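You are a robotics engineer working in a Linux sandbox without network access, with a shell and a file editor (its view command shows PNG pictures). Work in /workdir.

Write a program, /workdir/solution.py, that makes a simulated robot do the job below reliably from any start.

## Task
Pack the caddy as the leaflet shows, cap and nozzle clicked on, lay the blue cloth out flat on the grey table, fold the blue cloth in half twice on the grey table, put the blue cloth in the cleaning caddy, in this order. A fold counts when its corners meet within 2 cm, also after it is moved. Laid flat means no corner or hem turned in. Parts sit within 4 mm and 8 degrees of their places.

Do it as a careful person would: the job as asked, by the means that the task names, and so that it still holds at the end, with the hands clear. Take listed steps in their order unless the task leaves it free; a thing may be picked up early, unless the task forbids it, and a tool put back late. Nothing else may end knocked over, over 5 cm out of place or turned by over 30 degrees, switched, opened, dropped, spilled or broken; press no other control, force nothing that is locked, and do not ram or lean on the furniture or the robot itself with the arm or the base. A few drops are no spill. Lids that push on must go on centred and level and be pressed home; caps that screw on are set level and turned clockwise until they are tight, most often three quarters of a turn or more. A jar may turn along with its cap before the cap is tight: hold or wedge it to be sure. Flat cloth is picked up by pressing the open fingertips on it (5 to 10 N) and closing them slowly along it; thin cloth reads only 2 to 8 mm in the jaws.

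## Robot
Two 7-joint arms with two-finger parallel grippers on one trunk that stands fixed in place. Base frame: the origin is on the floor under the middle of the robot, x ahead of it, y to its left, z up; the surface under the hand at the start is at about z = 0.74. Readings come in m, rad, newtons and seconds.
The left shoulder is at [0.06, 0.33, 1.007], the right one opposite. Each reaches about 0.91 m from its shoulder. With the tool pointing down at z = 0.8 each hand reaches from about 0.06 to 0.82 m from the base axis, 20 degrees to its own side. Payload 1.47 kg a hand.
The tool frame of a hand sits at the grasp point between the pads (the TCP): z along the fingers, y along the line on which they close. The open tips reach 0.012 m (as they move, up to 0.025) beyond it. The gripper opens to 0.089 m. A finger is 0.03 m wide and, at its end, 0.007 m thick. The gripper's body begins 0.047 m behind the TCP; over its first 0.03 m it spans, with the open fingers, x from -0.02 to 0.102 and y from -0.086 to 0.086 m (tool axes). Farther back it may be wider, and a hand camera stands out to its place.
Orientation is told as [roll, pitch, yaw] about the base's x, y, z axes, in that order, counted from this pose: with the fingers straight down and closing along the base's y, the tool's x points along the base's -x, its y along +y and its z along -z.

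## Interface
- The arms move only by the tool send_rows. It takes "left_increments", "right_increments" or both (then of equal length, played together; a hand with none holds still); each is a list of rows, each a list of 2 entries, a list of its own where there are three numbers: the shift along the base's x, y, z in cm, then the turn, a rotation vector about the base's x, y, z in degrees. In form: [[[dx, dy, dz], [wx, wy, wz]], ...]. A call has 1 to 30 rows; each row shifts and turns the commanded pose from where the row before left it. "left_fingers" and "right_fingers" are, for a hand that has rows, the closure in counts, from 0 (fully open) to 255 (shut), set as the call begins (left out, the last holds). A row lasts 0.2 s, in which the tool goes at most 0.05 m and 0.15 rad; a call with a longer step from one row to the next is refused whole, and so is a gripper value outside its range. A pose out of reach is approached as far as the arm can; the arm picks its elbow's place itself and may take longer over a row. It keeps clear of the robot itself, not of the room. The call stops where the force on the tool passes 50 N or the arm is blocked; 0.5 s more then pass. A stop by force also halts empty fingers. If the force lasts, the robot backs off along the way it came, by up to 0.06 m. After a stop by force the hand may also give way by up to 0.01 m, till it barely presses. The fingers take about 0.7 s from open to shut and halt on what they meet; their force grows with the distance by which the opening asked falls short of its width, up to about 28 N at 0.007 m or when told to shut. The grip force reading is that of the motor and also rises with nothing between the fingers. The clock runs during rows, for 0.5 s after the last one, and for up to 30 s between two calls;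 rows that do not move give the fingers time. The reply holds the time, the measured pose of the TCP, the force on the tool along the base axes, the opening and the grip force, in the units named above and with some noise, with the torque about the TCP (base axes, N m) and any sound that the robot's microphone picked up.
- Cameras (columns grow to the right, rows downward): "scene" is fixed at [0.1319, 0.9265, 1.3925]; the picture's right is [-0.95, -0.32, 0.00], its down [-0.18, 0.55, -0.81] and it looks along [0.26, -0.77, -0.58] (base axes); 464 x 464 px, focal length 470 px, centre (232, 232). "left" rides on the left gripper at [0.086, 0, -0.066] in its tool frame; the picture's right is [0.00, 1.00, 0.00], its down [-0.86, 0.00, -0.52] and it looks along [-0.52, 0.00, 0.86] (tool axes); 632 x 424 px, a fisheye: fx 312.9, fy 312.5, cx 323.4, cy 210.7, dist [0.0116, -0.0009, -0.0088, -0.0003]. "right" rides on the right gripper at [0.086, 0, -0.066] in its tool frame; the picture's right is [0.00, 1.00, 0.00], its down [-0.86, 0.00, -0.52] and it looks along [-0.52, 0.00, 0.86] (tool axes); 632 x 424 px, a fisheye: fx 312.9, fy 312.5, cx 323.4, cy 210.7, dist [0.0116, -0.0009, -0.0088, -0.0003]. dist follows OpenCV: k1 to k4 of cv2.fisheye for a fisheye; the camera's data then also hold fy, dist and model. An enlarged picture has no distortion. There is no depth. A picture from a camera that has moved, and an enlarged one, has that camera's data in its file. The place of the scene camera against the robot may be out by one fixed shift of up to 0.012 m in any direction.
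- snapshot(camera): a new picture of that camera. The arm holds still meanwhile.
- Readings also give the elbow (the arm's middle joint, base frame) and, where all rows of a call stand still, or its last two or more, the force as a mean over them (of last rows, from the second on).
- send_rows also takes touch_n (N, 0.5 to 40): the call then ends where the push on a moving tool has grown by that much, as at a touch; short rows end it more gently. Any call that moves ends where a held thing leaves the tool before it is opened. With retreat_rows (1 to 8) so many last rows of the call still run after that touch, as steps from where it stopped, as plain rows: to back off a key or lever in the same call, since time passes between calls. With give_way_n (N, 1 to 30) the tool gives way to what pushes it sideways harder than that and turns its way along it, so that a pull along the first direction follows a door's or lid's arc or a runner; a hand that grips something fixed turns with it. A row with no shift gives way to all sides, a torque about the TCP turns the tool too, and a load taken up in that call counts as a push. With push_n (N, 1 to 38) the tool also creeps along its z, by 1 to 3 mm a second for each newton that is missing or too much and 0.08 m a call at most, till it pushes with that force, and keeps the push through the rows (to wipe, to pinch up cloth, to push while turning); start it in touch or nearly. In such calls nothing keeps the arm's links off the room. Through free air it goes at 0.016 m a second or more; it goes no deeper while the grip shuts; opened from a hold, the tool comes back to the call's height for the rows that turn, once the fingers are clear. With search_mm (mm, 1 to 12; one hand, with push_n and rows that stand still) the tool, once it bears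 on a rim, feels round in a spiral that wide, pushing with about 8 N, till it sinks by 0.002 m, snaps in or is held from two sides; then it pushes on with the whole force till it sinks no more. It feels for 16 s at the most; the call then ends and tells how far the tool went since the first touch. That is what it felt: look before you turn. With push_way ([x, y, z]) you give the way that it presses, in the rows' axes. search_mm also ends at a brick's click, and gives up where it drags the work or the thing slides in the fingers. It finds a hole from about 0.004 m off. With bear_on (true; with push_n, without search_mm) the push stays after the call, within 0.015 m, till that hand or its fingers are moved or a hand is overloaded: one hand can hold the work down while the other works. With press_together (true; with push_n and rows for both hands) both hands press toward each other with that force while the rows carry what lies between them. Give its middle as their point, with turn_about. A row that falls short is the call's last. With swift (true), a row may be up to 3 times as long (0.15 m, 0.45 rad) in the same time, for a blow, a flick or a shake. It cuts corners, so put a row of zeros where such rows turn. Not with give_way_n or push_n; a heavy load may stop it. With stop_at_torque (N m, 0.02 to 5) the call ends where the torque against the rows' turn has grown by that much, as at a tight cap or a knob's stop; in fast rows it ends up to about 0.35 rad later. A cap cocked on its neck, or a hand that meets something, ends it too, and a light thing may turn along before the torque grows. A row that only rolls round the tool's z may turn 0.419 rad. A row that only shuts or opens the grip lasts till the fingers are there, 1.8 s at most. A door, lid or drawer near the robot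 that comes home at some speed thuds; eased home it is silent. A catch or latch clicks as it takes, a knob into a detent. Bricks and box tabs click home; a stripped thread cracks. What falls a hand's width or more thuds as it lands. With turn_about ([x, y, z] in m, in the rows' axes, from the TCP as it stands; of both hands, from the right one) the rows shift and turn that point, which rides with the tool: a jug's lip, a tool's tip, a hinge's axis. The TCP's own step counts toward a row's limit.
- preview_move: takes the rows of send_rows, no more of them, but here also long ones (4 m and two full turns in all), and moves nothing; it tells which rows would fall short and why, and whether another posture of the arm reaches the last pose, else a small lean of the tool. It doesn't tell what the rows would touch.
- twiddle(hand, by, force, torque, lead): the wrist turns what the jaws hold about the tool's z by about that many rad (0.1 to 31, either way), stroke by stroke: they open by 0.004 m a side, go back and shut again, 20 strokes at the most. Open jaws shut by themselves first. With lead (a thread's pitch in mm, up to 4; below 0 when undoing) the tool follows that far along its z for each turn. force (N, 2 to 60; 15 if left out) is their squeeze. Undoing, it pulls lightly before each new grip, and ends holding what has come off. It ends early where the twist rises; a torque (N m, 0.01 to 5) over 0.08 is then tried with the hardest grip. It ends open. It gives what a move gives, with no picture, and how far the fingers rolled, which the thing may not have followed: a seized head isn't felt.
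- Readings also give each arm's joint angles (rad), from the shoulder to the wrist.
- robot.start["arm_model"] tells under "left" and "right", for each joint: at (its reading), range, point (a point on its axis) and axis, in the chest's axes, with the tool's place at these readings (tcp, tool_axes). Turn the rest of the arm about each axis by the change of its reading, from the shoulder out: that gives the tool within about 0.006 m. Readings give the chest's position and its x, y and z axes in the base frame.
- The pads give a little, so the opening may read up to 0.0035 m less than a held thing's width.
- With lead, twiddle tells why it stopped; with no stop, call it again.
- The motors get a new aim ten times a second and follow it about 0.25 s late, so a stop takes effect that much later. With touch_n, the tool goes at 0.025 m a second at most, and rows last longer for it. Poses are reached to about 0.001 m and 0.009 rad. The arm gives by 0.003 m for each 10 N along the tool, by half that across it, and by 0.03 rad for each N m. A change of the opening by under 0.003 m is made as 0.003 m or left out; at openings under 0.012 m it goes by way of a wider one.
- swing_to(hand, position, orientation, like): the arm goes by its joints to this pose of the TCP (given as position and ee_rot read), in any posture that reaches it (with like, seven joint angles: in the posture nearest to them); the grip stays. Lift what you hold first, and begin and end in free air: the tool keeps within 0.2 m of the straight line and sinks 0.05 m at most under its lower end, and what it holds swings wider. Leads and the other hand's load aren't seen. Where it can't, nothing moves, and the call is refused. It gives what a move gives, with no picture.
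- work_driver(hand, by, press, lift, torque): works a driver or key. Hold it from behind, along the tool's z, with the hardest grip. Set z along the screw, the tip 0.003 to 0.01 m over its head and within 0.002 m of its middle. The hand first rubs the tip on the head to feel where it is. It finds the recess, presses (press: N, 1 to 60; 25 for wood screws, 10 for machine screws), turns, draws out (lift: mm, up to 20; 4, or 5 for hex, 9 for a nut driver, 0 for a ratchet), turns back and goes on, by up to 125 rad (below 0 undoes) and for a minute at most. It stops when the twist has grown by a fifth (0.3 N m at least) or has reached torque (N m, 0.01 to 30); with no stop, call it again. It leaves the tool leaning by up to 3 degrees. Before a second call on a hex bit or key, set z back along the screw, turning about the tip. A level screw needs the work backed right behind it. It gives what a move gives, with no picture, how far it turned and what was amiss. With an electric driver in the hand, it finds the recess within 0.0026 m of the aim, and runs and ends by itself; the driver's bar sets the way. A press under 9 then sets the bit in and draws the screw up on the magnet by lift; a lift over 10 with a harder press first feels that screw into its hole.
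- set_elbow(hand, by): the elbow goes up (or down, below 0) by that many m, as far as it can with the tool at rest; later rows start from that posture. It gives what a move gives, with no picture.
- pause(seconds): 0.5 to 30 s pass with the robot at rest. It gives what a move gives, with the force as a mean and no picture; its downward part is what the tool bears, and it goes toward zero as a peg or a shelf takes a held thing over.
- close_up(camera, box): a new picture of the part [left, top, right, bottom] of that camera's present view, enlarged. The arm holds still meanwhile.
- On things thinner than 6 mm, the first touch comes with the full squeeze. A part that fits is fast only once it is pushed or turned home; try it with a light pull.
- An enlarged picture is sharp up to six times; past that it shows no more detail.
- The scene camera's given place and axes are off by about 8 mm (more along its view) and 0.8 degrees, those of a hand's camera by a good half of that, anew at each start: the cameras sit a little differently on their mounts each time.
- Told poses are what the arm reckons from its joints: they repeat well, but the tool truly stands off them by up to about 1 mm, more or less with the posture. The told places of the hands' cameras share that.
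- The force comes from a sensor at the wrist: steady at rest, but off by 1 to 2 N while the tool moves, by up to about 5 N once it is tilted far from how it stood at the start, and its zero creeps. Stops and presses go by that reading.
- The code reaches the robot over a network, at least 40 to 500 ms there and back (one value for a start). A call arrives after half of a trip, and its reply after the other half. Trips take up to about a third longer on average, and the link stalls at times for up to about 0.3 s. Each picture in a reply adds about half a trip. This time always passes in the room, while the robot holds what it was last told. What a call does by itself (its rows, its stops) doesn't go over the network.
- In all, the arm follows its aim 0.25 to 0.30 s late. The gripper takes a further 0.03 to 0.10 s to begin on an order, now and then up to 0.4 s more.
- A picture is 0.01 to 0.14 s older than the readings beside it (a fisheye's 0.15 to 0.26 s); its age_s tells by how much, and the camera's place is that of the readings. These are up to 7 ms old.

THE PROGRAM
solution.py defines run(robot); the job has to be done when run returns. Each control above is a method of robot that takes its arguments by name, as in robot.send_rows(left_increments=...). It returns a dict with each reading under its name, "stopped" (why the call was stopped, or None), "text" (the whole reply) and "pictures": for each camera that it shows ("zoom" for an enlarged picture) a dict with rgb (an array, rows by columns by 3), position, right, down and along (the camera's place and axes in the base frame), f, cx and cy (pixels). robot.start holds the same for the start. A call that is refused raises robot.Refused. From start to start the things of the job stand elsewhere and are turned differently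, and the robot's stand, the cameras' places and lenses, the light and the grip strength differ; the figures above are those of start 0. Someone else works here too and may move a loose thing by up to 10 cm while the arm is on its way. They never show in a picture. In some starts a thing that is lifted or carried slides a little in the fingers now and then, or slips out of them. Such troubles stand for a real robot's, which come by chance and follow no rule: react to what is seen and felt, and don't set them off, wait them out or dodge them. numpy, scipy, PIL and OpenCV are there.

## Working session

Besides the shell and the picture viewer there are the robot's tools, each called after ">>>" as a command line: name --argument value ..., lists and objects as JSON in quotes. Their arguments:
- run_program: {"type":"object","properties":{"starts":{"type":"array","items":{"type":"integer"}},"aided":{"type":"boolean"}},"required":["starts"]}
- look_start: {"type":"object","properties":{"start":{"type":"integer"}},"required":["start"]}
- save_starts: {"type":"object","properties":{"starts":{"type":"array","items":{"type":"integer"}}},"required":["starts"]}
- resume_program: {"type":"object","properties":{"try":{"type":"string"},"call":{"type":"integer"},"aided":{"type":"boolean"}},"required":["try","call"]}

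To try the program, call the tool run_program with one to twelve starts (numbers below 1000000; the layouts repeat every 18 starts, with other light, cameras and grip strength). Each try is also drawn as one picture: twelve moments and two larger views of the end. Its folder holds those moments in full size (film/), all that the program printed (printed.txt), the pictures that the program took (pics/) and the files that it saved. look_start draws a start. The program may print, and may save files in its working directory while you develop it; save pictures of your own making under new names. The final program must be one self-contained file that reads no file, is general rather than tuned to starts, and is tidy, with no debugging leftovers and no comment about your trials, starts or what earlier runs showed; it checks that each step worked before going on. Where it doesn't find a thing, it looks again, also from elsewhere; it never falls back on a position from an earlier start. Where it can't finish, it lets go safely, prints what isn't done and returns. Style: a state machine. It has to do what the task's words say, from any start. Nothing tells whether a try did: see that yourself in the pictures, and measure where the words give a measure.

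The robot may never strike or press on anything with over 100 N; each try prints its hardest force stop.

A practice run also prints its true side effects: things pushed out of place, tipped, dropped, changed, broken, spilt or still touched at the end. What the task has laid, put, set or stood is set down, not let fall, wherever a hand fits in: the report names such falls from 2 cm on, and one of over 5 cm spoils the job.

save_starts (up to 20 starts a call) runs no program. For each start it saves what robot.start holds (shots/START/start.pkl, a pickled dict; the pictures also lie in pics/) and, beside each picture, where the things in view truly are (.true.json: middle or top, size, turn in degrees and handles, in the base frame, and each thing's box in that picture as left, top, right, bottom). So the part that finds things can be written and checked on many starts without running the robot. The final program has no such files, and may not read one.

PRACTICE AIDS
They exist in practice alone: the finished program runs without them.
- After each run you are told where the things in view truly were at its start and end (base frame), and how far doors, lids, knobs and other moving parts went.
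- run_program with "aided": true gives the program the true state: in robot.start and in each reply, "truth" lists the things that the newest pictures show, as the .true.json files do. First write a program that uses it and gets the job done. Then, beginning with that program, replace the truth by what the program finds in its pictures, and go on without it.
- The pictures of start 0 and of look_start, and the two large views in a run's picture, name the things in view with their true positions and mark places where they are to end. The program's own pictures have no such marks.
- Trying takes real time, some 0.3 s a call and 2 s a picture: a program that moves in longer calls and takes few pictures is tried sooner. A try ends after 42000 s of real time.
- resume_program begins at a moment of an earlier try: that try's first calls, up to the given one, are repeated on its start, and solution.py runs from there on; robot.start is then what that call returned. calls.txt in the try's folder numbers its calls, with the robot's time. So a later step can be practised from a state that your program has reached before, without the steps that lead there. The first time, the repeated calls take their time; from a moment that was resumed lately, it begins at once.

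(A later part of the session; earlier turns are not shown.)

```bash
cd /workdir; cat src/g_pack.py
```

```text
# ---------------------------------------------------------------- moving about

class GiveUp(Exception):
    """The job can't be finished; the message says why."""


def overhead(x, y, z=1.16):
    """The pose that has the hand's camera look straight down on that point."""
    R = tool_axes(0.0, np.radians(31))
    return np.array([x, y, z]) - R @ [0.086, 0, -0.066], R


SIDE = {"left": 1, "right": -1}
PARKED = {hand: (np.array([0.25, 0.64 * side, 1.02]), tool_axes(0.6 * side)) for hand, side in SIDE.items()}
LOOKOUTS = [(0.42, 0.33), (0.58, 0.2), (0.34, 0.0), (0.42, -0.4), (0.58, -0.15), (0.34, 0.47), (0.52, 0.5), (0.5, -0.58)]


class Worker:
    """What every stage of the job needs: safe travel, looking round, and a count of attempts."""

    def __init__(self, robot):
        self.body = Body(robot)
        self.cameras = Cameras(self.body)
        self.room = Room([arm.shoulder for arm in self.body.arms.values()])
        self.attempts = Counter()

    def attempt(self, what, limit):
        self.attempts[what] += 1
        if self.attempts[what] > limit:
            raise GiveUp(f"could not {what}")
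        return self.attempts[what]

    def route(self, hand, p, R, obstacles, load=None, headroom=0.02):
        """Poses from here to there, raised wherever the hand or its load would pass too close over something."""
        way = [self.body.pose(hand)] + self.body.way_round(hand, p, R, 12)
        places, turns = (np.array(column) for column in zip(*way))
        points = np.concatenate(hand_shape(0.03, max(self.body.gap(hand), 0.03) if load is not None else FULL_GAP))
        points = points if load is None else np.r_[points, load]
        lifts = np.maximum(headroom - obstacles.clearance(places, turns, points, 0.02), 0)
        lifts = np.max([np.roll(np.pad(lifts, 1), by) for by in (-1, 0, 1)], axis=0)[1:-1]
        return list(zip(places + lifts[:, None] * UP, turns)) + [(p, R)]

    def change_posture(self, hand, p, R):
        """Lifts the hand well clear and swings the arm into its usual posture on the way to a pose."""
        def aloft(p, R):
            places = np.linspace(at_height(p, 1.02), [0.42, 0.25 * SIDE[hand], 1.02], 6)
            arm = self.body.arms[hand]
            return places[np.minimum(arm.slack(arm.postures(places, np.array([R] * 6))), 0.25).argmax()], R

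        here, turned = self.body.pose(hand)
        if here[2] < 1.0:
            self.body.follow(self.body.through({hand: [(at_height(here, max(here[2], 0.93)), None), aloft(here, turned)]}))
        self.body.swing(hand, *aloft(p, R))

    def path_to(self, hand, p, R, obstacles, load):
        path = self.body.rows_along(hand, self.route(hand, p, R, obstacles, load)) + [(p, R)] * 2
        if self.body.keeps_posture(hand, path):
            return path
        self.change_posture(hand, p, R)
        return self.body.rows_along(hand, self.route(hand, p, R, obstacles, load)) + [(p, R)] * 2

    def travel(self, goals, load=None, but=(), gaps=None):
        """Takes hands to poses clear of everything known, and tells whether they got there."""
        goals = {hand: goal for hand, goal in goals.items() if not self.body.is_at(hand, *goal)}
        if goals:
            obstacles = Obstacles(self.room.heights(but))
            paths = {hand: self.path_to(hand, *goal, obstacles, load) for hand, goal in goals.items()}
            if self.body.follow(paths, gaps)["stopped"]:
                return False
        for hand, goal in goals.items():
            if not self.body.is_at(hand, *goal, 0.005) and self.body.is_at(hand, *goal, 0.03):
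                self.body.move(hand, *goal)
        return all(self.body.is_at(hand, *goal, 0.005) for hand, goal in goals.items())

    def park(self, hand):
        if not self.body.is_at(hand, *PARKED[hand], 0.03):
            self.travel({hand: PARKED[hand]}, gaps={hand: FULL_GAP})

    def look_down_on(self, x, y):
        hand = "left" if y >= 0 else "right"
        if SIDE[hand] * self.body.at(other(hand))[1] > -0.3 or abs(y) < 0.1:
            self.park(other(hand))
        self.travel({hand: overhead(x, y)}, gaps={hand: FULL_GAP})
        return self.cameras.look(hand)

    def see_slab(self, slab, view):
        """Finds the caddy or the board anew in a wide view; what is packed in the caddy moves with it."""
        rough = spot_slab(slab, view, self.room)
        laid = fit_slab(rough, view, self.room.hides(view))
        if rough.score > 0.45 and laid.score > 0.55:
            self.room.lay(laid)
        return rough.score > 0.45 and laid.score > 0.55

    def see_parts(self, view):
        """Notes where the loose parts are; where two seem to be in one place, the better match has it."""
        sightings = [matches[0] for part in PARTS if part not in self.room.packed
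                     for matches in spot(part, view, self.room)[:3]]
        seen = {}
        for placed in sorted(sightings, key=lambda placed: self.room.doubt(placed) - placed.score):
            apart = all(np.linalg.norm((placed.centre - known.centre)[:2]) > 0.022 for known in seen.values())
            if placed.part not in seen and apart and placed.score - self.room.doubt(placed) > 0.3:
                seen[placed.part] = placed
        self.room.parts.update(seen)
        return sightings


# ---------------------------------------------------------------- packing the caddy

class Packer(Worker):
    """The states that take the five parts to their places, in the leaflet's order."""

    def __init__(self, robot):
        super().__init__(robot)
        self.part = self.trip = self.held = None
        self.failed, self.false_leads, self.clicked = [], [], False

    def look_round(self):
        """Learns how the cameras sit and finds the caddy, the board, the parts and the cloth."""
        self.travel({hand: overhead(0.57, 0.22 * side) for hand, side in SIDE.items()}, gaps=dict.fromkeys(HANDS, FULL_GAP))
        far = {hand: self.cameras.calibrate(hand)[0] for hand in HANDS}
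        self.travel({"left": overhead(*LOOKOUTS[0]), "right": overhead(*LOOKOUTS[3])})
        near = {hand: self.cameras.look(hand) for hand in HANDS}
        for slab, hand in ((CADDY, "right"), (BOARD, "left")):
            any(self.see_slab(slab, view) for view in (near[hand], far[hand], far[other(hand)]))
        for view in (*near.values(), *far.values()):
            self.room.see_cloth(view)
        self.see_parts(far["left"])
        self.see_parts(near["left"])
        return self.next_part if CADDY in self.room.slabs else self.find_caddy

    def find_caddy(self):
        x, y = LOOKOUTS[(2 + self.attempt("find the caddy", 6)) % len(LOOKOUTS)]
        return self.next_part if self.see_slab(CADDY, self.look_down_on(x, y)) else self.find_caddy

    def next_part(self):
        part = next((part for part in PARTS if part not in self.room.packed), None)
        if part is not self.part:
            self.part, self.failed, self.false_leads = part, [], []
        if part is None:
            return self.after_packing
        return self.reach_for_part if part is SPRAY and part in self.room.parts else self.find_part

    def find_part(self):
        """Looks from above, first near where the part was last seen and then from elsewhere."""
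        last = self.room.parts.get(self.part)
        near = np.array(LOOKOUTS[0]) if last is None else last.centre[:2]
        self.attempt(f"find the {self.part.name}", 8)
        for x, y in sorted(LOOKOUTS, key=lambda lookout: np.linalg.norm(lookout - near)):
            view = self.look_down_on(x, y)
            self.see_slab(BOARD if y > 0 else CADDY, view)
            self.room.see_cloth(view)
            leads = [placed for placed in self.see_parts(view) if placed.part is self.part and
                     all(np.linalg.norm((placed.centre - lead)[:2]) > 0.02 for lead in self.false_leads)]
            if leads:
                self.room.parts[self.part] = max(
                    leads, key=lambda placed: placed.score - min(np.linalg.norm(placed.centre[:2] - near), 0.3))
                return self.reach_for_part
        self.false_leads = []
        return self.find_part

    def see_seated(self, view):
        """The part at its place in the caddy, if that is what the picture shows."""
        seat = seat_of(self.part, self.room)
        laid = fit_slab(self.room.slabs[CADDY], view, self.room.hides(view) | seat.cover(view))
        if laid.score > 0.55:
            self.room.lay(laid)
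        seen = fit_outline(seat_of(self.part, self.room), view, np.eye(3) / 0.003, np.eye(3)[:2] / 0.02,
                           floor=CADDY_TOP + 0.003)
        return seen if seen.score > 0.4 and self.is_seated(seen) else None

    def see_part(self, hand, expected):
        """The exact place of the part, looked for where it should be and then in the whole view."""
        for points in (expected.rings(), None):
            view = self.cameras.look(hand, points, 0.025)
            if np.linalg.norm(expected.centre - seat_of(self.part, self.room).centre) < 0.045:
                seen = self.see_seated(view)
                if seen is not None:
                    return seen
            places = [(pin_down(matches, view, self.room), matches[0].score)
                      for matches in spot(self.part, view, self.room, expected.centre)[:3]]
            best, _ = max(places, key=lambda pair: pair[0].score + 1.5 * pair[1], default=(None, 0))
            if best is not None and best.score > 0.42:
                if BOARD in self.room.slabs and points is not None:
                    laid = fit_slab(self.room.slabs[BOARD], view, best.cover(view))
                    self.room.slabs[BOARD] = laid if laid.score > 0.5 else self.room.slabs[BOARD]
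                return best if points is not None else replace(best, score=0.0)
        return None

    def plan(self):
        patience = 1 - min(self.attempts[f"move the {self.part.name} on"], 3) / 3
        return Planner(self.body, self.room, self.part, self.failed).plan(self.room.parts[self.part], patience)

    def reach_for_part(self):
        """Brings a hand before the part and has a close look; goes on when the plan still holds after it."""
        self.attempt(f"reach the {self.part.name}", 16)
        expected, trip = self.room.parts[self.part], self.plan()
        if trip is None:
            hand = "left" if expected.centre[1] > 0 else "right"
            goal = self.viewpoint(hand, expected.centre)
        else:
            hand, goal = trip.hand, (stand_off(trip.pick.p, trip.pick.R), trip.pick.R)
        self.park(other(hand))
        if not self.travel({hand: goal}, gaps={hand: FULL_GAP}) and trip is not None:
            self.failed.append((hand, trip.pick.p, trip.pick.R))
            return self.reach_for_part
        seen = self.see_part(hand, expected)
        if seen is None:
            self.false_leads.append(expected.centre)
            return self.find_part
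        self.room.parts[self.part] = seen
        if self.is_seated(seen):
            return self.note_packed
        self.trip = self.plan()
        if self.trip is None:
            return self.make_room
        pick = self.trip.pick
        ready = seen.score and self.trip.hand == hand and self.body.is_at(hand, stand_off(pick.p, pick.R), pick.R, 0.035)
        return self.grasp_part if ready else self.reach_for_part

    def viewpoint(self, hand, point):
        """An easy pose from which the hand's camera has that point near the middle of its picture."""
        arm = self.body.arms[hand]
        R = np.array([tool_axes(azimuth, lean) for azimuth in np.arange(12) * np.pi / 6 for lean in (0.15, 0.5)])
        p = at_height(point, max(point[2], TABLE + 0.03)) - 0.12 * R[..., 2]
        q = arm.postures(p, R)
        effort = np.nan_to_num(np.abs(q - self.body.joints(hand)).sum(1))
        best = np.argmax(np.minimum(arm.slack(q), 0.4) - 0.02 * effort)
        return p[best], R[best]

    def make_room(self):
        """Pushes the board a little away from a part that lies too close to it for a finger."""
        placed, board = self.room.parts[self.part], self.room.slabs.get(BOARD)
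        self.attempt(f"get at the {self.part.name}", 3)
        if board is None or (np.abs(board.own(placed.centre)[:2]) > BOARD.outline[2, :2] + 0.05).any():
            return self.find_part
        x, y, _ = board.own(placed.centre)
        obstacles, arm = Obstacles(self.room.heights()), self.body.arms["left"]
        ways = list(product((-1, 1), (0.025, 0.05), (0, np.pi)))
        along = np.array([y + way * (placed.part.length / 2 + apart) for way, apart, _ in ways])
        p = np.array([at_height(board.place([np.sign(x) * 0.056, own, 0]), TABLE + 0.032) for own in along])
        R = np.array([tool_axes(board.yaw + np.pi / 2 + flip) for _, _, flip in ways])
        clear = obstacles.clearance(p, R, np.concatenate(hand_shape(0, 0)), 0.0025) > 0
        merit = np.minimum(arm.slack(arm.postures(p, R)), 0.3) - np.abs(along - y) + clear - 5 * np.abs(along) ** 2
        p, R, push = p[merit.argmax()], R[merit.argmax()], -np.sign(x) * heading(board.yaw)
        self.park("right")
        self.travel({"left": (p + 0.035 * UP, R)}, gaps={"left": 0})
        if not self.body.move("left", p, R, step=0.005, touch_n=4)["stopped"]:
            self.body.move("left", p + 0.026 * push, R, step=0.005, touch_n=15)
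        self.body.follow(self.body.through({"left": [(p, R), (p + 0.06 * UP, R)]}))
        return self.find_part

    def is_seated(self, placed):
        seat = seat_of(placed.part, self.room)
        return np.linalg.norm(placed.centre - seat.centre) < 0.005 and angle(placed.axis, seat.axis) < 0.12

    def holds_part(self):
        return abs(self.body.gap(self.trip.hand) - self.trip.grip.width(self.part) + 0.002) < 0.005

    def grasp_part(self):
        hand, pick, placed = self.trip.hand, self.trip.pick, self.room.parts[self.part]
        self.attempt(f"pick up the {self.part.name}", 9)
        before = pick.p - 0.03 * pick.R[:, 2]
        self.body.follow(self.body.through({hand: [(stand_off(pick.p, pick.R), pick.R), (before, None)]}, 0.015),
                         {hand: pick.opening})
        self.body.move(hand, pick.p, pick.R, step=0.005, touch_n=4)
        if self.body.is_at(hand, pick.p, pick.R, 0.0025):
            self.body.still([hand], 1, {hand: 0})
            if self.holds_part():
                p, R = self.body.pose(hand)
                self.held = Placed(self.part, (placed.centre - p) @ R * [1, 0, 1], unit(placed.axis @ R * [1, 0, 1]))
                return self.carry_part
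        self.failed.append((hand, pick.p, pick.R))
        self.let_go(hand, pick.opening)
        return self.reach_for_part

    def let_go(self, hand, opening):
        p, R = self.body.pose(hand)
        self.body.still([hand], 1, {hand: opening})
        self.body.follow(self.body.through({hand: [(p - 0.03 * R[:, 2], R), (stand_off(p, R, 0.01), R)]}, 0.015))

    def in_hand(self):
        p, R = self.body.pose(self.trip.hand)
        return Placed(self.part, p + R @ self.held.centre, R @ self.held.axis)

    def pose_for(self, target, R):
        """The tool pose, turned as little as may be from R, that has the held part at the target."""
        axis = R @ self.held.axis
        R = turn(unit(np.cross(axis, target.axis)) * angle(axis, target.axis)) @ R
        return target.centre - R @ self.held.centre, R

    def carry_part(self):
        trip, hand = self.trip, self.trip.hand
        self.attempt(f"carry the {self.part.name}", 14)
        p, R = self.pose_for(trip.target, trip.place.R)
        goal = stand_off(p, R, ENTRY[self.part] + 0.02) if trip.final else p + 0.03 * UP
        arrived = self.travel({hand: (goal, R)}, self.held.rings(8).reshape(-1, 3), but=(self.part,))
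        if not self.holds_part():
            return self.part_dropped
        if not arrived:
            self.failed.append((hand, trip.place.p, trip.place.R))
            return self.replan_carry
        return self.aim_part if trip.final else self.set_part_down

    def replan_carry(self):
        self.trip = Planner(self.body, self.room, self.part, self.failed).onward(self.trip)
        if self.trip is None:
            raise GiveUp(f"found nowhere to put the {self.part.name}")
        return self.carry_part

    def part_dropped(self):
        self.room.parts[self.part] = Placed(self.part, at_height(self.in_hand().centre, TABLE + self.part.radius), heading(0))
        self.false_leads, self.held = [], None
        return self.find_part

    def feel_down(self, hand, p, R):
        """Lowers the hand towards a pose till it meets something, and tells how far above the pose that was."""
        self.body.move(hand, p - 0.002 * UP, R, step=0.003, touch_n=3)
        return self.body.at(hand)[2] - p[2]

    def press(self, hand, force, rows, **options):
        """Bears down with that force, and notes the click of a part that goes home."""
        reply = self.body.still([hand], rows, push_n=force, push_way=[0, 0, -1], **options)
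        self.clicked |= "click" in reply["text"]

    def set_part_down(self):
        hand, target = self.trip.hand, self.trip.target
        self.attempts[f"move the {self.part.name} on"] += 1
        p, R = self.pose_for(target, self.trip.place.R)
        self.body.move(hand, p + 0.012 * UP, R, step=0.01)
        if self.feel_down(hand, p, R) < -0.0015:
            self.press(hand, 2, 2)
        self.release()
        return self.reach_for_part

    def release(self):
        self.room.parts[self.part], self.held = self.in_hand(), None
        self.let_go(self.trip.hand, self.trip.place.opening)

    def see_held(self, view):
        """Finds how the part sits in the fingers by now: it can only have slid and turned along the pads."""
        (p, R), expected = view.tool, self.in_hand()
        slides, turns = R.T / [[0.003], [0.0004], [0.003]], np.array([R[:, 1] / 0.005, np.cross(expected.axis, R[:, 1]) / 0.04])
        seen = fit_outline(expected, view, slides, turns)
        if seen.score < 0.5:
            slid = fit_outline(settle(expected, view, R.T[[0, 2, 1]], 0.0015), view, slides, turns)
            seen = slid if slid.score > seen.score + 0.15 else seen
        if seen.score > 0.5:
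            self.held = Placed(self.part, (seen.centre - p) @ R, seen.axis @ R)
        return seen

    def see_seat(self, view):
        """Finds the caddy, or the bottle that takes the part, where it was expected."""
        hidden = self.room.hides(view) | self.in_hand().cover(view)
        laid = fit_slab(self.room.slabs[CADDY], view, hidden)
        if laid.score > 0.55:
            self.room.lay(laid)
        if self.part not in BASES:
            return laid.score > 0.55
        base = fit_outline(self.room.parts[BASES[self.part][0]], view, UP[None] / 0.0005, np.eye(3)[:2] / 0.01,
                           floor=CADDY_TOP + 0.003, hidden=self.in_hand().cover(view))
        if base.score > 0.5:
            self.room.parts[base.part] = base
        return max(base.score, laid.score - 0.05) > 0.5

    def aim_part(self):
        """Looks at the part in the hand and at its seat, which may have been moved meanwhile."""
        hand, seat = self.trip.hand, seat_of(self.part, self.room)
        view = self.cameras.look(hand, np.concatenate([seat.rings(), self.in_hand().rings()]), 0.035)
        self.see_held(view)
        if self.see_seat(view):
            return self.seat_part
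        self.attempt(f"see where the {self.part.name} goes", 4)
        self.body.move(hand, self.body.at(hand) + 0.08 * UP)
        self.see_slab(CADDY, self.cameras.look(hand))
        return self.replan_carry

    def seat_part(self):
        hand, seat, entry = self.trip.hand, seat_of(self.part, self.room), ENTRY[self.part]
        tries = self.attempt(f"seat the {self.part.name}", 7)
        p, R = self.pose_for(seat, self.trip.place.R)
        above = p + (entry + 0.004) * UP
        self.body.follow(self.body.through({hand: [(above + 0.008 * UP, R), (above, None), (above, None)]}, 0.02))
        if not self.holds_part():
            return self.part_dropped
        self.clicked, short = False, self.feel_down(hand, p, R)
        if short > 0.7 * entry:
            self.press(hand, 8, 3, search_mm=5)
        elif short > 0.0015:
            self.press(hand, 5, 2)
        if self.body.at(hand)[2] - p[2] > 0.7 * entry:
            self.body.move(hand, above + 0.015 * UP, R, step=0.01)
            self.failed += [(hand, self.trip.place.p, self.trip.place.R)] * 9 * (tries % 2 == 0)
            return self.carry_part if tries % 2 else self.replan_carry
        if self.part in BASES:
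            self.press(hand, 37, 4)
            self.press(hand, 2, 2)
        self.release()
        return self.check_seat

    def check_seat(self):
        hand, seat = self.trip.hand, seat_of(self.part, self.room)
        self.body.still([hand], 1, {hand: FULL_GAP})
        seen = self.see_seated(self.cameras.look(hand, seat.rings(), 0.04))
        if seen is None:
            return self.reach_for_part
        self.room.parts[self.part] = seen
        return self.note_packed

    def note_packed(self):
        if self.part in BASES and not self.clicked:
            return self.press_home
        self.room.packed.add(self.part)
        self.clicked = False
        return self.next_part

    def press_home(self):
        """Presses on the top of a part that hasn't clicked yet with one of the shut fingers."""
        hand, placed, arm = "right", self.room.parts[self.part], self.body.arms["right"]
        self.attempt(f"click the {self.part.name} on", 3)
        R = np.array([tool_axes(azimuth) for azimuth in np.arange(12) * np.pi / 6])
        p = placed.at(self.part.length) + tip_length(0) * UP + 0.0035 * R[..., 1] * (self.part is NOZZLE)
        q = arm.postures(p, R)
        best = np.argmax(np.minimum(arm.slack(q), 0.4) - 0.03 * np.nan_to_num(np.abs(q - self.body.joints(hand)).sum(1)))
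        p, R = p[best], R[best]
        self.park("left")
        self.body.move(hand, self.body.at(hand) + 0.02 * UP)
        if self.travel({hand: (p + 0.03 * UP, R)}, gaps={hand: 0}):
            self.body.move(hand, p + 0.008 * UP, R, step=0.01)
            if self.feel_down(hand, p - 0.003 * UP, R) > 0:
                self.press(hand, 38, 5)
                self.clicked = True
        self.body.move(hand, p + 0.04 * UP, R, step=0.02)
        self.trip = replace(self.trip, hand=hand)
        return self.check_seat
```

```bash
cd /workdir; cat src/dev.py src/dev2.py exp/p1.py; cat t/ld.py t/ed.py lg.sh
```

```text
# ---- dev helpers
import time, pickle, traceback
np.set_printoptions(precision=4,suppress=True,linewidth=220)
_LOG=open('log.txt','w'); _T0=time.time(); _N=[0]; _CALLS=[]; _LAST=[None]
def say(*a):
    print(*a,file=_LOG); _LOG.flush()
_call=Body.call
def _logged(self,name,**k):
    r=_call(self,name,**k); _N[0]+=1; _LAST[0]=r
    _CALLS.append((_N[0],name,k,{a:b for a,b in r.items() if a not in('pictures',)},None))
    if r.get('stopped'): say('   #%d %s STOP %s'%(_N[0],name,r['stopped'][:110]))
    extra=[l for l in r['text'].split('\n') if not l.startswith(('left_','right_','chest','time_s','left joints','right joints','taken')) and 'of its own' not in l and 'stops so far' not in l and l[:40]!=(r.get('stopped') or '')[:40] and l.strip()]
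    if extra: say('   #%d %s TEXT %s'%(_N[0],name,' | '.join(extra)[:300]))
    return r
Body.call=_logged
def show(b,tag,hands=HANDS):
    r=b.reading
    say('#%d t=%.1f real=%.0f %s'%(_N[0],r['time_s'],time.time()-_T0,tag),*['| %s %s F%s gap %.4f gf %.0f'%(h[0],r[h+'_position'],r[h+'_force'],r[h+'_finger_gap'],r[h+'_grip_force']) for h in hands])
def truth(name,r=None):
    for t in (r or _LAST[0]).get('truth',[]):
        if t['name']==name and 'centre' in t: return t
def zoom(b,cam,point,half):
    v=View(b.robot.start['pictures'][cam]); u=v.pixels(point)
    if cam!='scene':
        p0,R0=np.array(b.robot.start[cam+'_position']),Rotation.from_euler('xyz',b.robot.start[cam+'_ee_rot']).as_matrix()@TOOL_DOWN
        p,R=b.pose(cam); u=v.pixels(p0+R0@R.T@(np.asarray(point)-p))
    H,W=v.rgb.shape[:2]; u=np.clip(u,half,[W-half,H-half])
    return b.call('close_up',camera=cam,box=[int(u[0]-half),int(u[1]-half),int(u[0]+half),int(u[1]+half)])
def dump(): pickle.dump(_CALLS,open('calls.pkl','wb'))
import os
START=int(os.getcwd().split('start')[-1].split('_')[0])
def layout(robot):
    c=truth('blue cloth',robot.start)['centre']
    C=[[0.446,-0.007],[0.441,0.025],[0.444,-0.023],[0.359,-0.024],[0.41,0.029],[0.45,0.09],[0.413,-0.066],[0.484,-0.026],[0.444,-0.012],[0.418,0.067],[0.441,0.042],[0.369,-0.01],[0.493,-0.031],[0.392,-0.056],[0.391,0.142],[0.462,0.008],[0.454,-0.088],[0.444,-0.077]]
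    return int(np.argmin(np.linalg.norm(np.array(C)-c[:2],axis=1)))
def run(robot):
    try: experiment(robot)
    except Exception: say(traceback.format_exc()); print(traceback.format_exc()[-300:])
    dump()

# ---- dev wrappers
TN={SPRAY:'screen spray',BLOWER:'air blower',CAP:'spray cap',NOZZLE:'blower nozzle',BRUSH:'keyboard brush'}
def mm(v): return np.round(1000*np.asarray(v),1)
def err(p):
    t=truth(TN[p.part]) if p is not None else None
    if p is None: return 'None'
    return '%s s%.2f %s t%.1f'%(p.part.name,p.score,p.centre,np.degrees(p.tilt))+(' ERR%s T%d'%(mm(p.centre-t['centre']),t['tilt']) if t else '')
_VIEWS=[]
def wrap(cls,name,after):
    f=getattr(cls,name)
    def g(self,*a,**k):
        r=f(self,*a,**k); after(self,r,*a,**k); return r
    g.__name__=name; setattr(cls,name,g)
def hold(h): return 'az%d ln%d c%.2f o%d'%(np.degrees(azimuth_of(np.cross(UP,h.R[:,1])))%360,np.degrees(np.arctan2(h.R[2,0],-h.R[2,2])),h.cost,1000*h.opening)
def trip(t): return 'NO PLAN' if t is None else '%s g%d/%d %.2f: %s > %s'%(t.hand,np.degrees(t.grip.slant),1000*t.grip.height,t.cost,hold(t.pick),hold(t.place))+(' FINAL' if t.final else ' @%.2f,%.2f'%tuple(t.target.centre[:2]))
wrap(Packer,'plan',lambda s,r:say('      plan',trip(r)))
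wrap(Packer,'see_part',lambda s,r,*a:say('      see',err(r)))
_sh=Packer.see_held
def _see_held(s,v):
    n=s.in_hand(); r=_sh(s,v); say('      held nominal',err(n),'| fit',err(r),'d_tool',mm((r.centre-n.centre)@v.tool[1]),'dang %.1f'%np.degrees(angle(r.axis,n.axis))); return r
Packer.see_held=_see_held
wrap(Packer,'press',lambda s,r,h,f,*a,**k:say('      press',f,k,'z %.4f'%s.body.at(h)[2],'F',s.body.force(h),'gap %.1f'%(1000*s.body.gap(h)),s.clicked,(truth(TN[s.part]) or {}).get('centre')))
wrap(Worker,'change_posture',lambda s,r,h,*a:say('      change_posture',h,s.body.at(h),s.body.joints(h)))
def _seat(s,r,v):
    t=truth('cleaning caddy'); l=s.room.slabs[CADDY]; line='      seat %s caddy s%.2f'%(r,l.score)
    if t and s.part in HOLES: line+=' hole ERR%s'%mm(l.place([*HOLES[s.part][:2],0])-Laid(CADDY,at_height(t['centre'],.769),np.radians(t['yaw'])).place([*HOLES[s.part][:2],0]))
    if s.part in BASES: line+=' base '+err(s.room.parts[BASES[s.part][0]])
    say(line)
wrap(Packer,'see_seat',_seat)
wrap(Packer,'feel_down',lambda s,r,h,*a:say('      down %.1f'%(1000*r),'F',s.body.force(h)))
wrap(Packer,'is_seated',lambda s,r,p:say('      seated',r,err(p),'off',mm(p.centre-seat_of(p.part,s.room).centre)) if np.linalg.norm(p.centre-seat_of(p.part,s.room).centre)<.05 else None)
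wrap(Worker,'see_slab',lambda s,r,slab,v:say('      slab',slab.colour,r,*([s.room.slabs[slab].centre,round(np.degrees(s.room.slabs[slab].yaw)),'%.2f'%s.room.slabs[slab].score] if r else [])))
wrap(Worker,'see_parts',lambda s,r,v:say('      parts',' | '.join(err(p) for k,p in s.room.parts.items() if k not in s.room.packed)))
wrap(Cameras,'calibrate',lambda s,r,h:say('      calib',h,mm(s.mounts[h][:3]),np.degrees(s.mounts[h][3:]).round(2),'met %.2f'%r[1],s.greys[h]))
def _travel(s,r,goals,*a,**k):
    for h,(p,R) in goals.items():
        if not r: say('      NOT ARRIVED',h,mm(s.body.at(h)-p),'q',s.body.joints(h),'want',s.body.arms[h].posture(p,R))
wrap(Worker,'travel',_travel)
def _look(s,v,h,*a,**k): _VIEWS.append((_N[0],h,v.tool,v.gap,s.mounts[h],s.greys[h],_LAST[0].get('truth')))
wrap(Cameras,'look',_look)
LIMIT=[480,70,4]
def drive(job,state):
    try:
        while state:
            h=job.trip.hand if getattr(job,'trip',None) else 'left'; b=job.body
            say('#%d t=%.1f real=%.0f %s %s | %s %s gap %.1f'%(_N[0],b.reading['time_s'],time.time()-_T0,state.__name__.upper(),getattr(job.part,'name',''),h[0],b.at(h),1000*b.gap(h)))
            if b.reading['time_s']>LIMIT[0] or sum(job.attempts.values())>LIMIT[1] or any(v>LIMIT[2] for k,v in job.attempts.items() if k.startswith('find')): raise GiveUp('dev limit %s'%dict(job.attempts))
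            state=state()
    except GiveUp as e: say('GIVEUP',e); print('GIVEUP',e)
    finally: pickle.dump(_VIEWS,open('views.pkl','wb'))
def experiment(robot):
    class J(Packer):
        def after_packing(self):
            for h in HANDS: self.park(h)
    j=J(robot); drive(j,j.look_round); print('packed',[p.name for p in PARTS if p in j.room.packed],'t=%.0f'%j.body.reading['time_s'])
import sys,glob,json,pickle,os,time
for _f in sorted(glob.glob('/workdir/src/[a-f]_*.py')):
    if 'old' not in _f: exec(compile(open(_f).read(),_f,'exec'))
np.set_printoptions(precision=4,suppress=True,linewidth=200)
def shots(run):
    calls=[]; last=None
    for c in pickle.load(open(f'/workdir/runs/{run}/calls.pkl','rb')):
        if 'left_position' in c[3]: last=c[3]
        if c[1] in('snapshot','close_up'): calls.append((c[0],c[1],c[2],{**(last or {}),**c[3]}))
    files=[f for f in sorted(glob.glob(f'/workdir/runs/{run}/pics/*.png'),key=lambda f:int(os.path.basename(f).split('_')[0])) if not os.path.basename(f).startswith('000_')]
    out=[]
    for c,f in zip(calls,files):
        d=json.load(open(f[:-4]+'.json')); d['rgb']=cv2.imread(f)[:,:,::-1].copy(); h=c[2]['camera']; r=c[3]
        pose=None if h=='scene' else (np.array(r[h+'_position']),Rotation.from_euler('xyz',r[h+'_ee_rot']).as_matrix()@TOOL_DOWN)
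        out.append(dict(pic=d,hand=h,pose=pose,file=f,reading=r,n=c[0],args=c[2]))
    return out
def sample(img,px):
    px=np.asarray(px,np.float32); sh=px.shape[:-1]; p=px.reshape(-1,sh[-1],2)
    return cv2.remap(img,p[...,0],p[...,1],cv2.INTER_LINEAR,borderMode=cv2.BORDER_REPLICATE).reshape(sh+img.shape[2:])
CAM=np.array([.0864,0,-.066])
def corrected(s,m):
    v=View(s['pic']); R=s['pose'][1]; v.origin=v.origin+R@m[:3]; v.axes=v.axes@turn(R@m[3:6]).T
    if len(m)>6: v.focal=v.focal*(1+m[6])
    return v

def calibrated(run,cache={}):
    S=shots(run); out={}
    for h in HANDS:
        own=[s for s in S if s['hand']==h]; grey=table_grey(View(own[0]['pic']))
        m0=rough_mount(View(own[0]['pic'],own[0]['pose'],grey=grey)); m,met=fine_mount([s['pic'] for s in own[3:5]],own[3]['pose'],m0,grey); out[h]=(m0,m,met,grey)
        for s in own: s['view']=View(s['pic'],s['pose'],m,grey)
    return S,out
NAMES=['screen spray','air blower','spray cap','blower nozzle','keyboard brush']
def partviews(S):
    out={n:[] for n in NAMES}; k=-1
    for s in S[10:]:
        if s['hand']=='right': k+=1
        else: out[NAMES[k]].append(s)
    return out
def load20(st):
    f=f'/workdir/t/c{st}.pkl'; S=shots(f'020_start{st}')
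    if not os.path.exists(f): pickle.dump(calibrated(f'020_start{st}')[1],open(f,'wb'))
    o=pickle.load(open(f,'rb'))
    for s in S: s['view']=View(s['pic'],s['pose'],o[s['hand']][1],o[s['hand']][3])
    return S,pickle.load(open(f'/workdir/runs/020_start{st}/T.pkl','rb'))
PN=dict(zip(NAMES,(SPRAY,BLOWER,CAP,NOZZLE,BRUSH)))
def overlay(v,p,size=500,margin=25):
    im=np.uint8(np.clip(v.rgb*140,0,255))[:,:,::-1].copy(); P,N=p.outline(v); off,fall=edge_offsets(v,p.part.edge_image(v,p.cover(v)),P,N,.0015)
    px=v.pixels(P); a=v.pixels(p.rings()).reshape(-1,2); lo,hi=a.min(0)-margin,a.max(0)+margin; w=(hi-lo).max(); lo=(lo+hi)/2-w/2; k=size/w
    im=cv2.warpAffine(im,np.float32([[k,0,-lo[0]*k],[0,k,-lo[1]*k]]),(size,size))
    for q,o,f in zip(px,off,fall): cv2.circle(im,tuple(np.int32((q-lo)*k+.5)),1,(255,255,255) if abs(o)<.0003 and f>.05 else (255,0,255) if f>.05 else (255,128,0),-1)
    return im
def tile(ims,cols,f='/workdir/v/a.png'):
    ims=ims+[0*ims[0]]*(-len(ims)%cols); cv2.imwrite(f,np.vstack([np.hstack(ims[i:i+cols]) for i in range(0,len(ims),cols)]))
def views(run):
    """call number -> (View, truth dict)"""
    V=pickle.load(open(f'/workdir/runs/{run}/views.pkl','rb')); S={s['n']:s for s in shots(run)}; out={}
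    for n,h,tool,gap,m,g,T in V:
        v=View(S[n]['pic'],tool,m,g,gap); v.file=S[n]['file']; v.hand=h; out[n]=(v,{t['name']:t for t in (T or []) if 'centre' in t})
    return out
def plain(v,size=400):
    im=np.uint8(np.clip(v.rgb*140,0,255))[:,:,::-1].copy(); k=size/max(im.shape[:2]); im=cv2.resize(im,None,fx=k,fy=k,interpolation=cv2.INTER_AREA)
    return cv2.copyMakeBorder(im,0,size-im.shape[0],0,size-im.shape[1],cv2.BORDER_CONSTANT)
def label(im,t): cv2.putText(im,str(t),(3,14),0,.5,(0,0,0),3); cv2.putText(im,str(t),(3,14),0,.5,(255,255,255),1); return im
def sub(f,a,b,n=1):
    s=open(f).read(); assert s.count(a)>=1,(f,a); open(f,'w').write(s.replace(a,b) if n==0 else s.replace(a,b,n))
def func(f,name,new):
    """replace a def (method or function) by new text"""
    import re
    s=open(f).read(); m=re.search(r'^( *)def %s\('%name,s,re.M); assert m,(f,name); ind=len(m.group(1)); lines=s[m.start():].split('\n'); k=1
    while k<len(lines) and (not lines[k].strip() or len(lines[k])-len(lines[k].lstrip())>ind): k+=1
    while not lines[k-1].strip(): k-=1
    open(f,'w').write(s[:m.start()]+new.strip('\n')+'\n'+'\n'.join(lines[k:]))
A,B,C,D,E,F,G,H=['/workdir/src/'+n+'.py' for n in('a_base','b_sight','c_parts','d_room','e_plan','f_cloth','g_pack','h_fold')]
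#!/bin/bash
# lg.sh run from_regex [count]
grep -v "parts \|slab\|calib\|the force on the tool changed" runs/$1/log.txt | sed -n "/$2/,\$p" | head -${3:-40} | sed -E 's/ real=[0-9]+//; s/ +/ /g; s/(0\.[0-9]{3})[0-9]/\1/g' | cut -c1-${4:-190}
```

```bash
cd /workdir; cat exp/lib8.py exp/lib10.py
```

```text
EDGE={0:(-80,-20),2:(-70,-5),3:(-60,-20),6:(-55,-10),7:(-78,-15),9:(-92,-22),10:(-105,-5),11:(-50,0),12:(-55,5),15:(-92,-25),16:(-60,5),17:(-75,-5)}
YC={0:-.08,2:.02,3:-.04,6:-.03,7:-.06,9:-.03,10:-.1,11:-.07,12:-.02,15:-.04,16:-.03,17:-.1}
SG={'left':1,'right':-1}; X=np.array([1.,0,0]); Y=np.array([0,1.,0])
IN={'left':tool_axes(-np.pi/2),'right':tool_axes(np.pi/2)}; OUT={'left':IN['right'],'right':IN['left']}
B=[None]
def corners(tag):
    t=truth('blue cloth'); C=np.array(t['own_corners'])
    say('   ',tag,t['own_corners'],'open',t['lies_open'],'top',t['top_z']); return C
def spread(C): return round(1000*max(np.linalg.norm((p-q)[:2]) for p in C for q in C))
def go(routes,step=.048,gaps=None,**k): return B[0].follow(B[0].through(routes,step),gaps,**k)
def press(hs,up=0,n=7):
    b=B[0]
    go({h:[(at_height(b.at(h),.7755+up),None)] for h in hs},0.03)
    go({h:[(at_height(b.at(h),.7675+up),None)]*3 for h in hs},push_n=n); show(b,'pressed',hs)
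def pinch(hs,up=0,plain=False):
    b=B[0]; press(hs,up)
    if plain: go({h:[(b.at(h)+[0,0,.0005],None)]*2 for h in hs},gaps={h:0 for h in hs})
    else: b.still(hs,2,{h:0 for h in hs},push_n=7)
    show(b,'shut',hs)
def plough(hs,out,g,steps,up=0):
    """out: outward direction; inner finger stays"""
    b=B[0]; press(hs,up)
    for k in range(1,steps):
        go({h:[(b.at(h)-out*g/steps/2,None)] for h in hs},gaps={h:g*(1-k/steps) for h in hs},push_n=7); show(b,'step',hs)
    b.still(hs,2,{h:0 for h in hs},push_n=7); show(b,'shut',hs)
def rel(hs,pts,d,step=.03,gaps=None):
    b=B[0]; go({h:[(at_height(b.at(h)+t*d,z),None) for t,z in pts] for h in hs},step,gaps)
def let_go(hs,d,run=.05,gap=.05):
    b=B[0]; go({h:[(b.at(h)+run*d,None),(b.at(h)+run*d+[0,0,.03],None)] for h in hs},.025,{h:gap for h in hs})
def leaning(R,out,deg): return turn(np.cross(UP,out)*np.radians(deg))@R
def lay_flat(robot):
    b=B[0]=Body(robot); s=START%18
    for h,y in(('left',.17),('right',-.22)): b.swing(h,np.array([.42,y,1.0]),tool_axes(0))
    a3,a2=np.radians(EDGE[s]); R={'left':tool_axes(a3),'right':tool_axes(a2)}
    hs=HANDS; C=np.array(truth('blue cloth',robot.start)['own_corners'])
    for g,f in((.04,.005),(.05,.01),(.06,.01)):
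        inn=g/2-f
        P={'left':C[3]+.018*heading(a3)+inn*heading(a3-np.pi/2),'right':C[2]+.018*heading(a2)+inn*heading(a2+np.pi/2)}
        go({h:b.crossing(h,at_height(P[h],.83),R[h]) for h in hs},gaps={h:g for h in hs})
        pinch(hs,plain=True); hs=[h for h in hs if b.gap(h)<.0005]
        if not hs: break
        go({h:[(b.at(h)+[0,0,.04],None)] for h in hs},gaps={h:.03 for h in hs}); C=corners('retry')
    yc=YC[s]
    go({h:[(b.at(h)+[0,0,.05],None),([.34,yc+SG[h]*.135,1.12],IN[h])] for h in HANDS},gaps={h:0 for h in HANDS}); show(b,'lifted')
    go({h:[([.34,yc+SG[h]*.175,1.12],None)] for h in HANDS},touch_n=2); show(b,'stretched'); corners('hang')
    if min(b.gap(h) for h in HANDS)<0.0003: raise Exception('dropped')
    w=(b.at('left')[1]-b.at('right')[1])/2-.002; xf=.595
    go({h:[([x,yc+SG[h]*w,z],None) for x,z in [(.23,1.12),(.24,1.085),(.29,1.045),(xf-.04,.82),(xf,.804)]] for h in HANDS},.035)
    let_go(HANDS,X)
    C=corners('FLAT'); say('sides',[round(float(np.linalg.norm(C[i]-C[(i+1)%4])),3) for i in range(4)])
    return b,yc,C
def best_line(C):
    """fold line that brings 0 on 3 and 1 on 2"""
    M=C.mean(0); e0=unit(at_height((C[1]+C[2])-(C[0]+C[3]),0))
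    def res(p):
        e=heading(azimuth_of(e0)+p[0]); n=np.cross(UP,e); m=M+p[1]*n
        f=lambda q:q-2*((q-m)@n)*n
        return np.r_[(f(C[0])-C[3])[:2],(f(C[1])-C[2])[:2]]
    p=least_squares(res,[0,0]).x; e=heading(azimuth_of(e0)+p[0]); return M+p[1]*np.cross(UP,e),e
def fold1(yc,C,d,ls=1.,gap=.04,x0=None):
    b=B[0]; L,Rr=(C[0]+C[3])/2,(C[1]+C[2])/2; m,e=best_line(C); n=np.cross(UP,e)
    L=L-ls*((L-m)@n)*n; Rr=Rr-ls*((Rr-m)@n)*n; e=unit(at_height(Rr-L,0))
    P={'left':L+.018*e,'right':Rr-.018*e}; R={'left':tool_axes(azimuth_of(e)),'right':tool_axes(azimuth_of(-e))}
    go({h:[(at_height(P[h],.82),R[h])] for h in HANDS},gaps={h:gap for h in HANDS}); pinch(HANDS,plain=True); corners('pinched')
    w=np.linalg.norm(b.at('left')-b.at('right'))/2; x0=x0 or (.27 if d>0 else .52)
    go({h:[(at_height(b.at(h),.94),None),([x0,yc+SG[h]*w,.945],IN[h])] for h in HANDS},.03,{h:0 for h in HANDS}); corners('hang')
    rel(HANDS,[(.01,.925),(.03,.905),(.16,.80),(.20,.79)],d*X,.025)
    let_go(HANDS,d*X)
    C=corners('FOLD1'); say('miss1',1000*(C[3]-C[0])[:2],1000*(C[2]-C[1])[:2]); return C
def tray_of(robot):
    cad=np.array(truth('cleaning caddy',robot.start)['centre']); tray=np.array([t for t in robot.start['truth'] if t['name']=='cleaning caddy' and 'top' in t][0]['top'])
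    return tray,unit(at_height(cad-tray,0))
def look(h,c,az,half=110):
    b=B[0]; go({h:b.crossing(h,at_height(c-.02*heading(az),.90),tool_axes(az))},gaps={h:.088}); zoom(b,h,c,half)
def m2_lay(hs,d,z=0.):
    rel(hs,[(.10,.905+z),(.16,.85+z),(.205,.80+z),(.23,.79+z)],d,.025)
def in_line(n,P,R,g):
    b=B[0]
    go({h:[(at_height(b.at(h),.90),None)]+b.crossing(h,[P[h][0],b.at(h)[1]+SG[h]*.03,.92],R[h]) for h in HANDS},gaps={h:g for h in HANDS})
    go({h:[(at_height(P[h],.88),R[h]),(at_height(P[h],.80),None)] for h in HANDS})
def carry(robot,diag,cg,depth=.006):
    b=B[0]; h='right'; C=corners('before carry')
    tray,holes=tray_of(robot); side=np.cross(UP,holes); m=C.mean(0)
    P=m-diag*(cg/2-depth-.015); best=None; arm=b.arms[h]
    for s1 in(1,-1):
        for s2 in(1,-1):
            d=unit(-holes+s2*side); a0=azimuth_of(s1*diag); a1=a0+azimuth_of(d)-azimuth_of(diag)
            R0,R1=tool_axes(a0),tool_axes(a1)
            score=min(arm.ease(at_height(P,.77),R0),arm.ease(at_height(tray-.15*d,1.0),R1),arm.ease(at_height(tray+.14*d,.8),R1))
            if score>0: score=min(score,.3)-.05*abs(arm.posture(at_height(P,.9),R0)[6]-arm.posture(at_height(tray,.9),R1)[6])+1
            if best is None or score>best[0]: best=(score,R0,R1,d,a0)
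    score,R0,R1,d,a0=best; say('entry',d,score)
    go({h:b.crossing(h,at_height(P,.85),R0)},gaps={h:cg}); go({h:[(at_height(P,.81),None)]})
    pinch([h],-.004); corners('pinched')
    go({h:[(b.at(h)+[0,0,.03],None),(at_height(b.at(h)-.08*diag,.91),None),(at_height(b.at(h)-.12*diag,1.04),None)]},.03,{h:0}); show(b,'up',[h]); corners('up')
    go({h:b.crossing(h,at_height(tray-.16*d,1.04),R1)},.035)
    go({h:[(at_height(tray+t*d,z),None) for t,z in[(-.16,1.0),(-.13,.975),(-.07,.94),(.07,.825),(.10,.808)]]},.025); show(b,'in',[h]); corners('in')
    let_go([h],d,.03,.055); go({h:[(b.at(h)+[0,0,.10],None)]})
    go({h:[(at_height(tray,.96),None)]},gaps={h:.088}); zoom(b,h,tray,190)
    C=corners('END'); say('spread3',spread(C),'centre',np.array(truth('blue cloth')['centre'])-tray)
def mm(v): return np.round(1000*np.asarray(v)).astype(int)
def rep(tag):
    t=truth('blue cloth'); C=np.array(t['own_corners']); m=C.mean(0); m[2]=C[:,2].min()
    say('REP',tag,'xy',spread(C),'3d',round(1000*max(np.linalg.norm(p-q) for p in C for q in C)),mm(C-m).tolist(),'at',mm(m),'open',t['lies_open'],'top',t['top_z']); return C
def fold_m1(yc,C,xo=.50):
    b=B[0]; gap=.04; inn=.015; e=unit(at_height(C[2]-C[3],0)); n=np.cross(e,UP)
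    P={'left':C[3]+.018*e+inn*n,'right':C[2]-.018*e+inn*n}; R={'left':tool_axes(azimuth_of(e)),'right':tool_axes(azimuth_of(-e))}
    go({h:[(at_height(P[h],.80),R[h])] for h in HANDS},gaps={h:gap for h in HANDS}); pinch(HANDS,plain=True); corners('pinched')
    w=np.linalg.norm(b.at('left')-b.at('right'))/2
    go({h:[(b.at(h)+[0,0,.03],None),([.52,yc+SG[h]*w,1.0],IN[h]),([xo,yc+SG[h]*w,1.125],None)] for h in HANDS},.04,{h:0 for h in HANDS}); corners('hang')
    rel(HANDS,[(0,1.118),(.01,1.085),(.06,1.045),(.20,.915),(.16,.885),(.12,.845)],-X,.03); show(b,'over'); C=corners('over')
    e2=unit(at_height(C[1]-C[0],0)); o=np.cross(UP,e2); mid=(C[0]+C[1])/2
    A={h:mid-SG[h]*w*e2-.040*o for h in HANDS}
    go({h:[(at_height(A[h]-.012*o,.825),None),(at_height(A[h],.81),None)] for h in HANDS},.02); corners('held')
    let_go(HANDS,o); C=corners('FOLD1'); say('miss1',mm(C[3]-C[0]),mm(C[2]-C[1])); return C
def fold_two(C1,far,g,lean,steps,hh,a,gr=.03,speed=.01,pat=True):
    b=B[0]; near=other(far); mv,tg=((1,2),(0,3)) if far=='left' else ((0,3),(1,2))
    A_,B_=C1[list(mv)].mean(0),C1[list(tg)].mean(0)
    e=unit(at_height(A_-B_,0)); o=np.cross(e,UP); o=o*np.sign(o[0])
    E=A_+e*abs((C1[mv[0]]-C1[mv[1]])@e)/2-o*abs((C1[mv[0]]-C1[mv[1]])@o)/2
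    inn=g/2-.005-.024*np.sin(np.radians(lean))
    P={far:E-.016*o-inn*e,near:E-.141*o-inn*e}
    R={far:leaning(tool_axes(azimuth_of(o)),e,lean),near:leaning(tool_axes(azimuth_of(-o)),e,lean)}
    in_line(o,P,R,g); plough(HANDS,e,g,steps,.002+g/2*np.sin(np.radians(lean))); corners('pinched')
    P={h:b.at(h) for h in HANDS}; lat=(P[far]-A_)@o; dep=(A_-P[far])@e; say('depth',mm(dep))
    def target(C): return {h:at_height(C[list(tg)].mean(0)+(dep+a)*e+lat*o+P[h]-P[far],.766) for h in HANDS}
    z0=b.at(far)[2]; A=target(C1); arc=lambda h,s,z:(at_height(P[h]+s*(A[h]-P[h]),z),None)
    H=.175-dep-.015
    go({h:[arc(h,.02,z0+.02),arc(h,.2,z0+.75*H),arc(h,.5,z0+H),arc(h,.8,z0+.62*H)] for h in HANDS},.025,{h:0 for h in HANDS}); show(b,'over')
    A=target(corners('over')); zl=.7655+hh
    go({h:[(at_height(A[h]+.012*e,zl+.015),None),(at_height(A[h],zl),None)] for h in HANDS},.02); show(b,'down'); say('joints',b.joints('left'),b.joints('right')); rep('held')
    b.still(HANDS,2,{h:gr for h in HANDS}); rep('opened')
    go({h:[(b.at(h)-(dep+gr/2+.012)*e,None)] for h in HANDS},speed); rep('wiped')
    go({h:[(b.at(h)+[0,0,.04],None)] for h in HANDS},gaps={h:0 for h in HANDS}); C=rep('FOLD2')
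    if pat:
        top=C[list(mv)].mean(0); Q=top+.014*e-.016*o; Q={h:Q+P[h]-P[far] for h in HANDS}
        go({h:[(at_height(Q[h],.81),None)] for h in HANDS}); press(HANDS,.006,12); rep('pressed')
        go({h:[(b.at(h)+[0,0,.04],None)] for h in HANDS}); C=rep('PATTED')
    go({near:[(b.at(near)+[-.02,0,.08],None)],far:[(b.at(far)+[.02,0,.08],None)]},gaps={h:.085 for h in HANDS})
    go({'left':[([b.at('left')[0],.33,1.0],None)],'right':[([b.at('right')[0],-.15,.92],None)]})
    return -e,o
def carry2(robot,end,o,kind,g,lean=6,steps=4):
    """end: outward at the end edge, o: outward at the open side"""
    b=B[0]; h='right'; C=corners('before carry'); tray,holes=tray_of(robot); side=np.cross(UP,holes); m=C.mean(0); arm=b.arms[h]
    c=np.array(truth('blue cloth')['centre']); inn=g/2-.005-.024*np.sin(np.radians(lean))
    if kind=='diag':
        out=unit(end+o); P=m+out*(((C-m)@out).max()-inn); ways=[unit(-holes+s*side) for s in(1,-1)]; ahead=.127; tip=P+inn*out
    elif kind=='side':
        out=o; P=m+out*(((C-m)@out).max()-inn)-.02*end; ways=[side,-side,-holes]; ahead=.09; tip=P+inn*out
    elif kind=='loop':
        out=-end; P=m-.085*o+out*(.172-inn); ways=[side,-side,-holes]; ahead=.09; tip=P+inn*out
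    lat=(tip-c)@np.cross(UP,out) if kind!='diag' else 0.; best=None
    for s1 in(1,-1):
        for d in ways:
            R0=leaning(tool_axes(azimuth_of(s1*np.cross(UP,out))),out,lean); R1=tool_axes(azimuth_of(s1*np.cross(UP,d)))
            score=min(arm.ease(at_height(P,.77),R0),arm.ease(at_height(tray-.15*d,1.0),R1),arm.ease(at_height(tray+.12*d,.8),R1))
            if score>0: score=min(score,.3)-.05*abs(arm.posture(at_height(P,.9),R0)[6]-arm.posture(at_height(tray,.9),R1)[6])+1
            if best is None or score>best[0]: best=(score,R0,R1,d)
    score,R0,R1,d=best; say('entry',d,score,'lat',lat)
    go({h:b.crossing(h,at_height(P,.86),R0)},gaps={h:g}); go({h:[(at_height(P,.81),None)]})
    plough([h],out,g,steps,.003+g/2*np.sin(np.radians(lean))); rep('pinched')
    L={'diag':.25,'side':.23,'loop':.185}[kind]-g; T=tray+lat*np.cross(UP,d)
    go({h:[(b.at(h)+[0,0,.03],None),(at_height(b.at(h)-.4*L*out,.77+.6*L),None),(at_height(b.at(h)-.6*L*out,.83+L),None)]},.03,{h:0}); show(b,'up',[h]); rep('up')
    zoom(b,'scene',b.at(h)-[0,0,.08],70)
    back=ahead+.02
    go({h:b.crossing(h,at_height(T-back*d,.83+L),R1)},.035)
    tf=ahead-g+.005
    go({h:[(at_height(T+t*d,z),None) for t,z in[(-back,.785+L),(-back+.03,.76+L),(-back+.08,.73+L),(tf-.03,.84),(tf,.825)]]},.025); show(b,'in',[h]); rep('in')
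    let_go([h],d,.05,.06); go({h:[(b.at(h)+[0,0,.10],None)]})
    go({h:[(at_height(tray,.96),None)]},gaps={h:.088}); zoom(b,h,tray,190)
    C=rep('END'); say('centre',mm(np.array(truth('blue cloth')['centre'])-tray))
    Q=C.mean(0)-.014*unit(at_height(C.mean(0)-tray,0))
    go({h:[(at_height(Q,.82),None)]},gaps={h:0}); press([h],.011,12); go({h:[(b.at(h)+[0,0,.06],None)]}); rep('ENDPAT')
```

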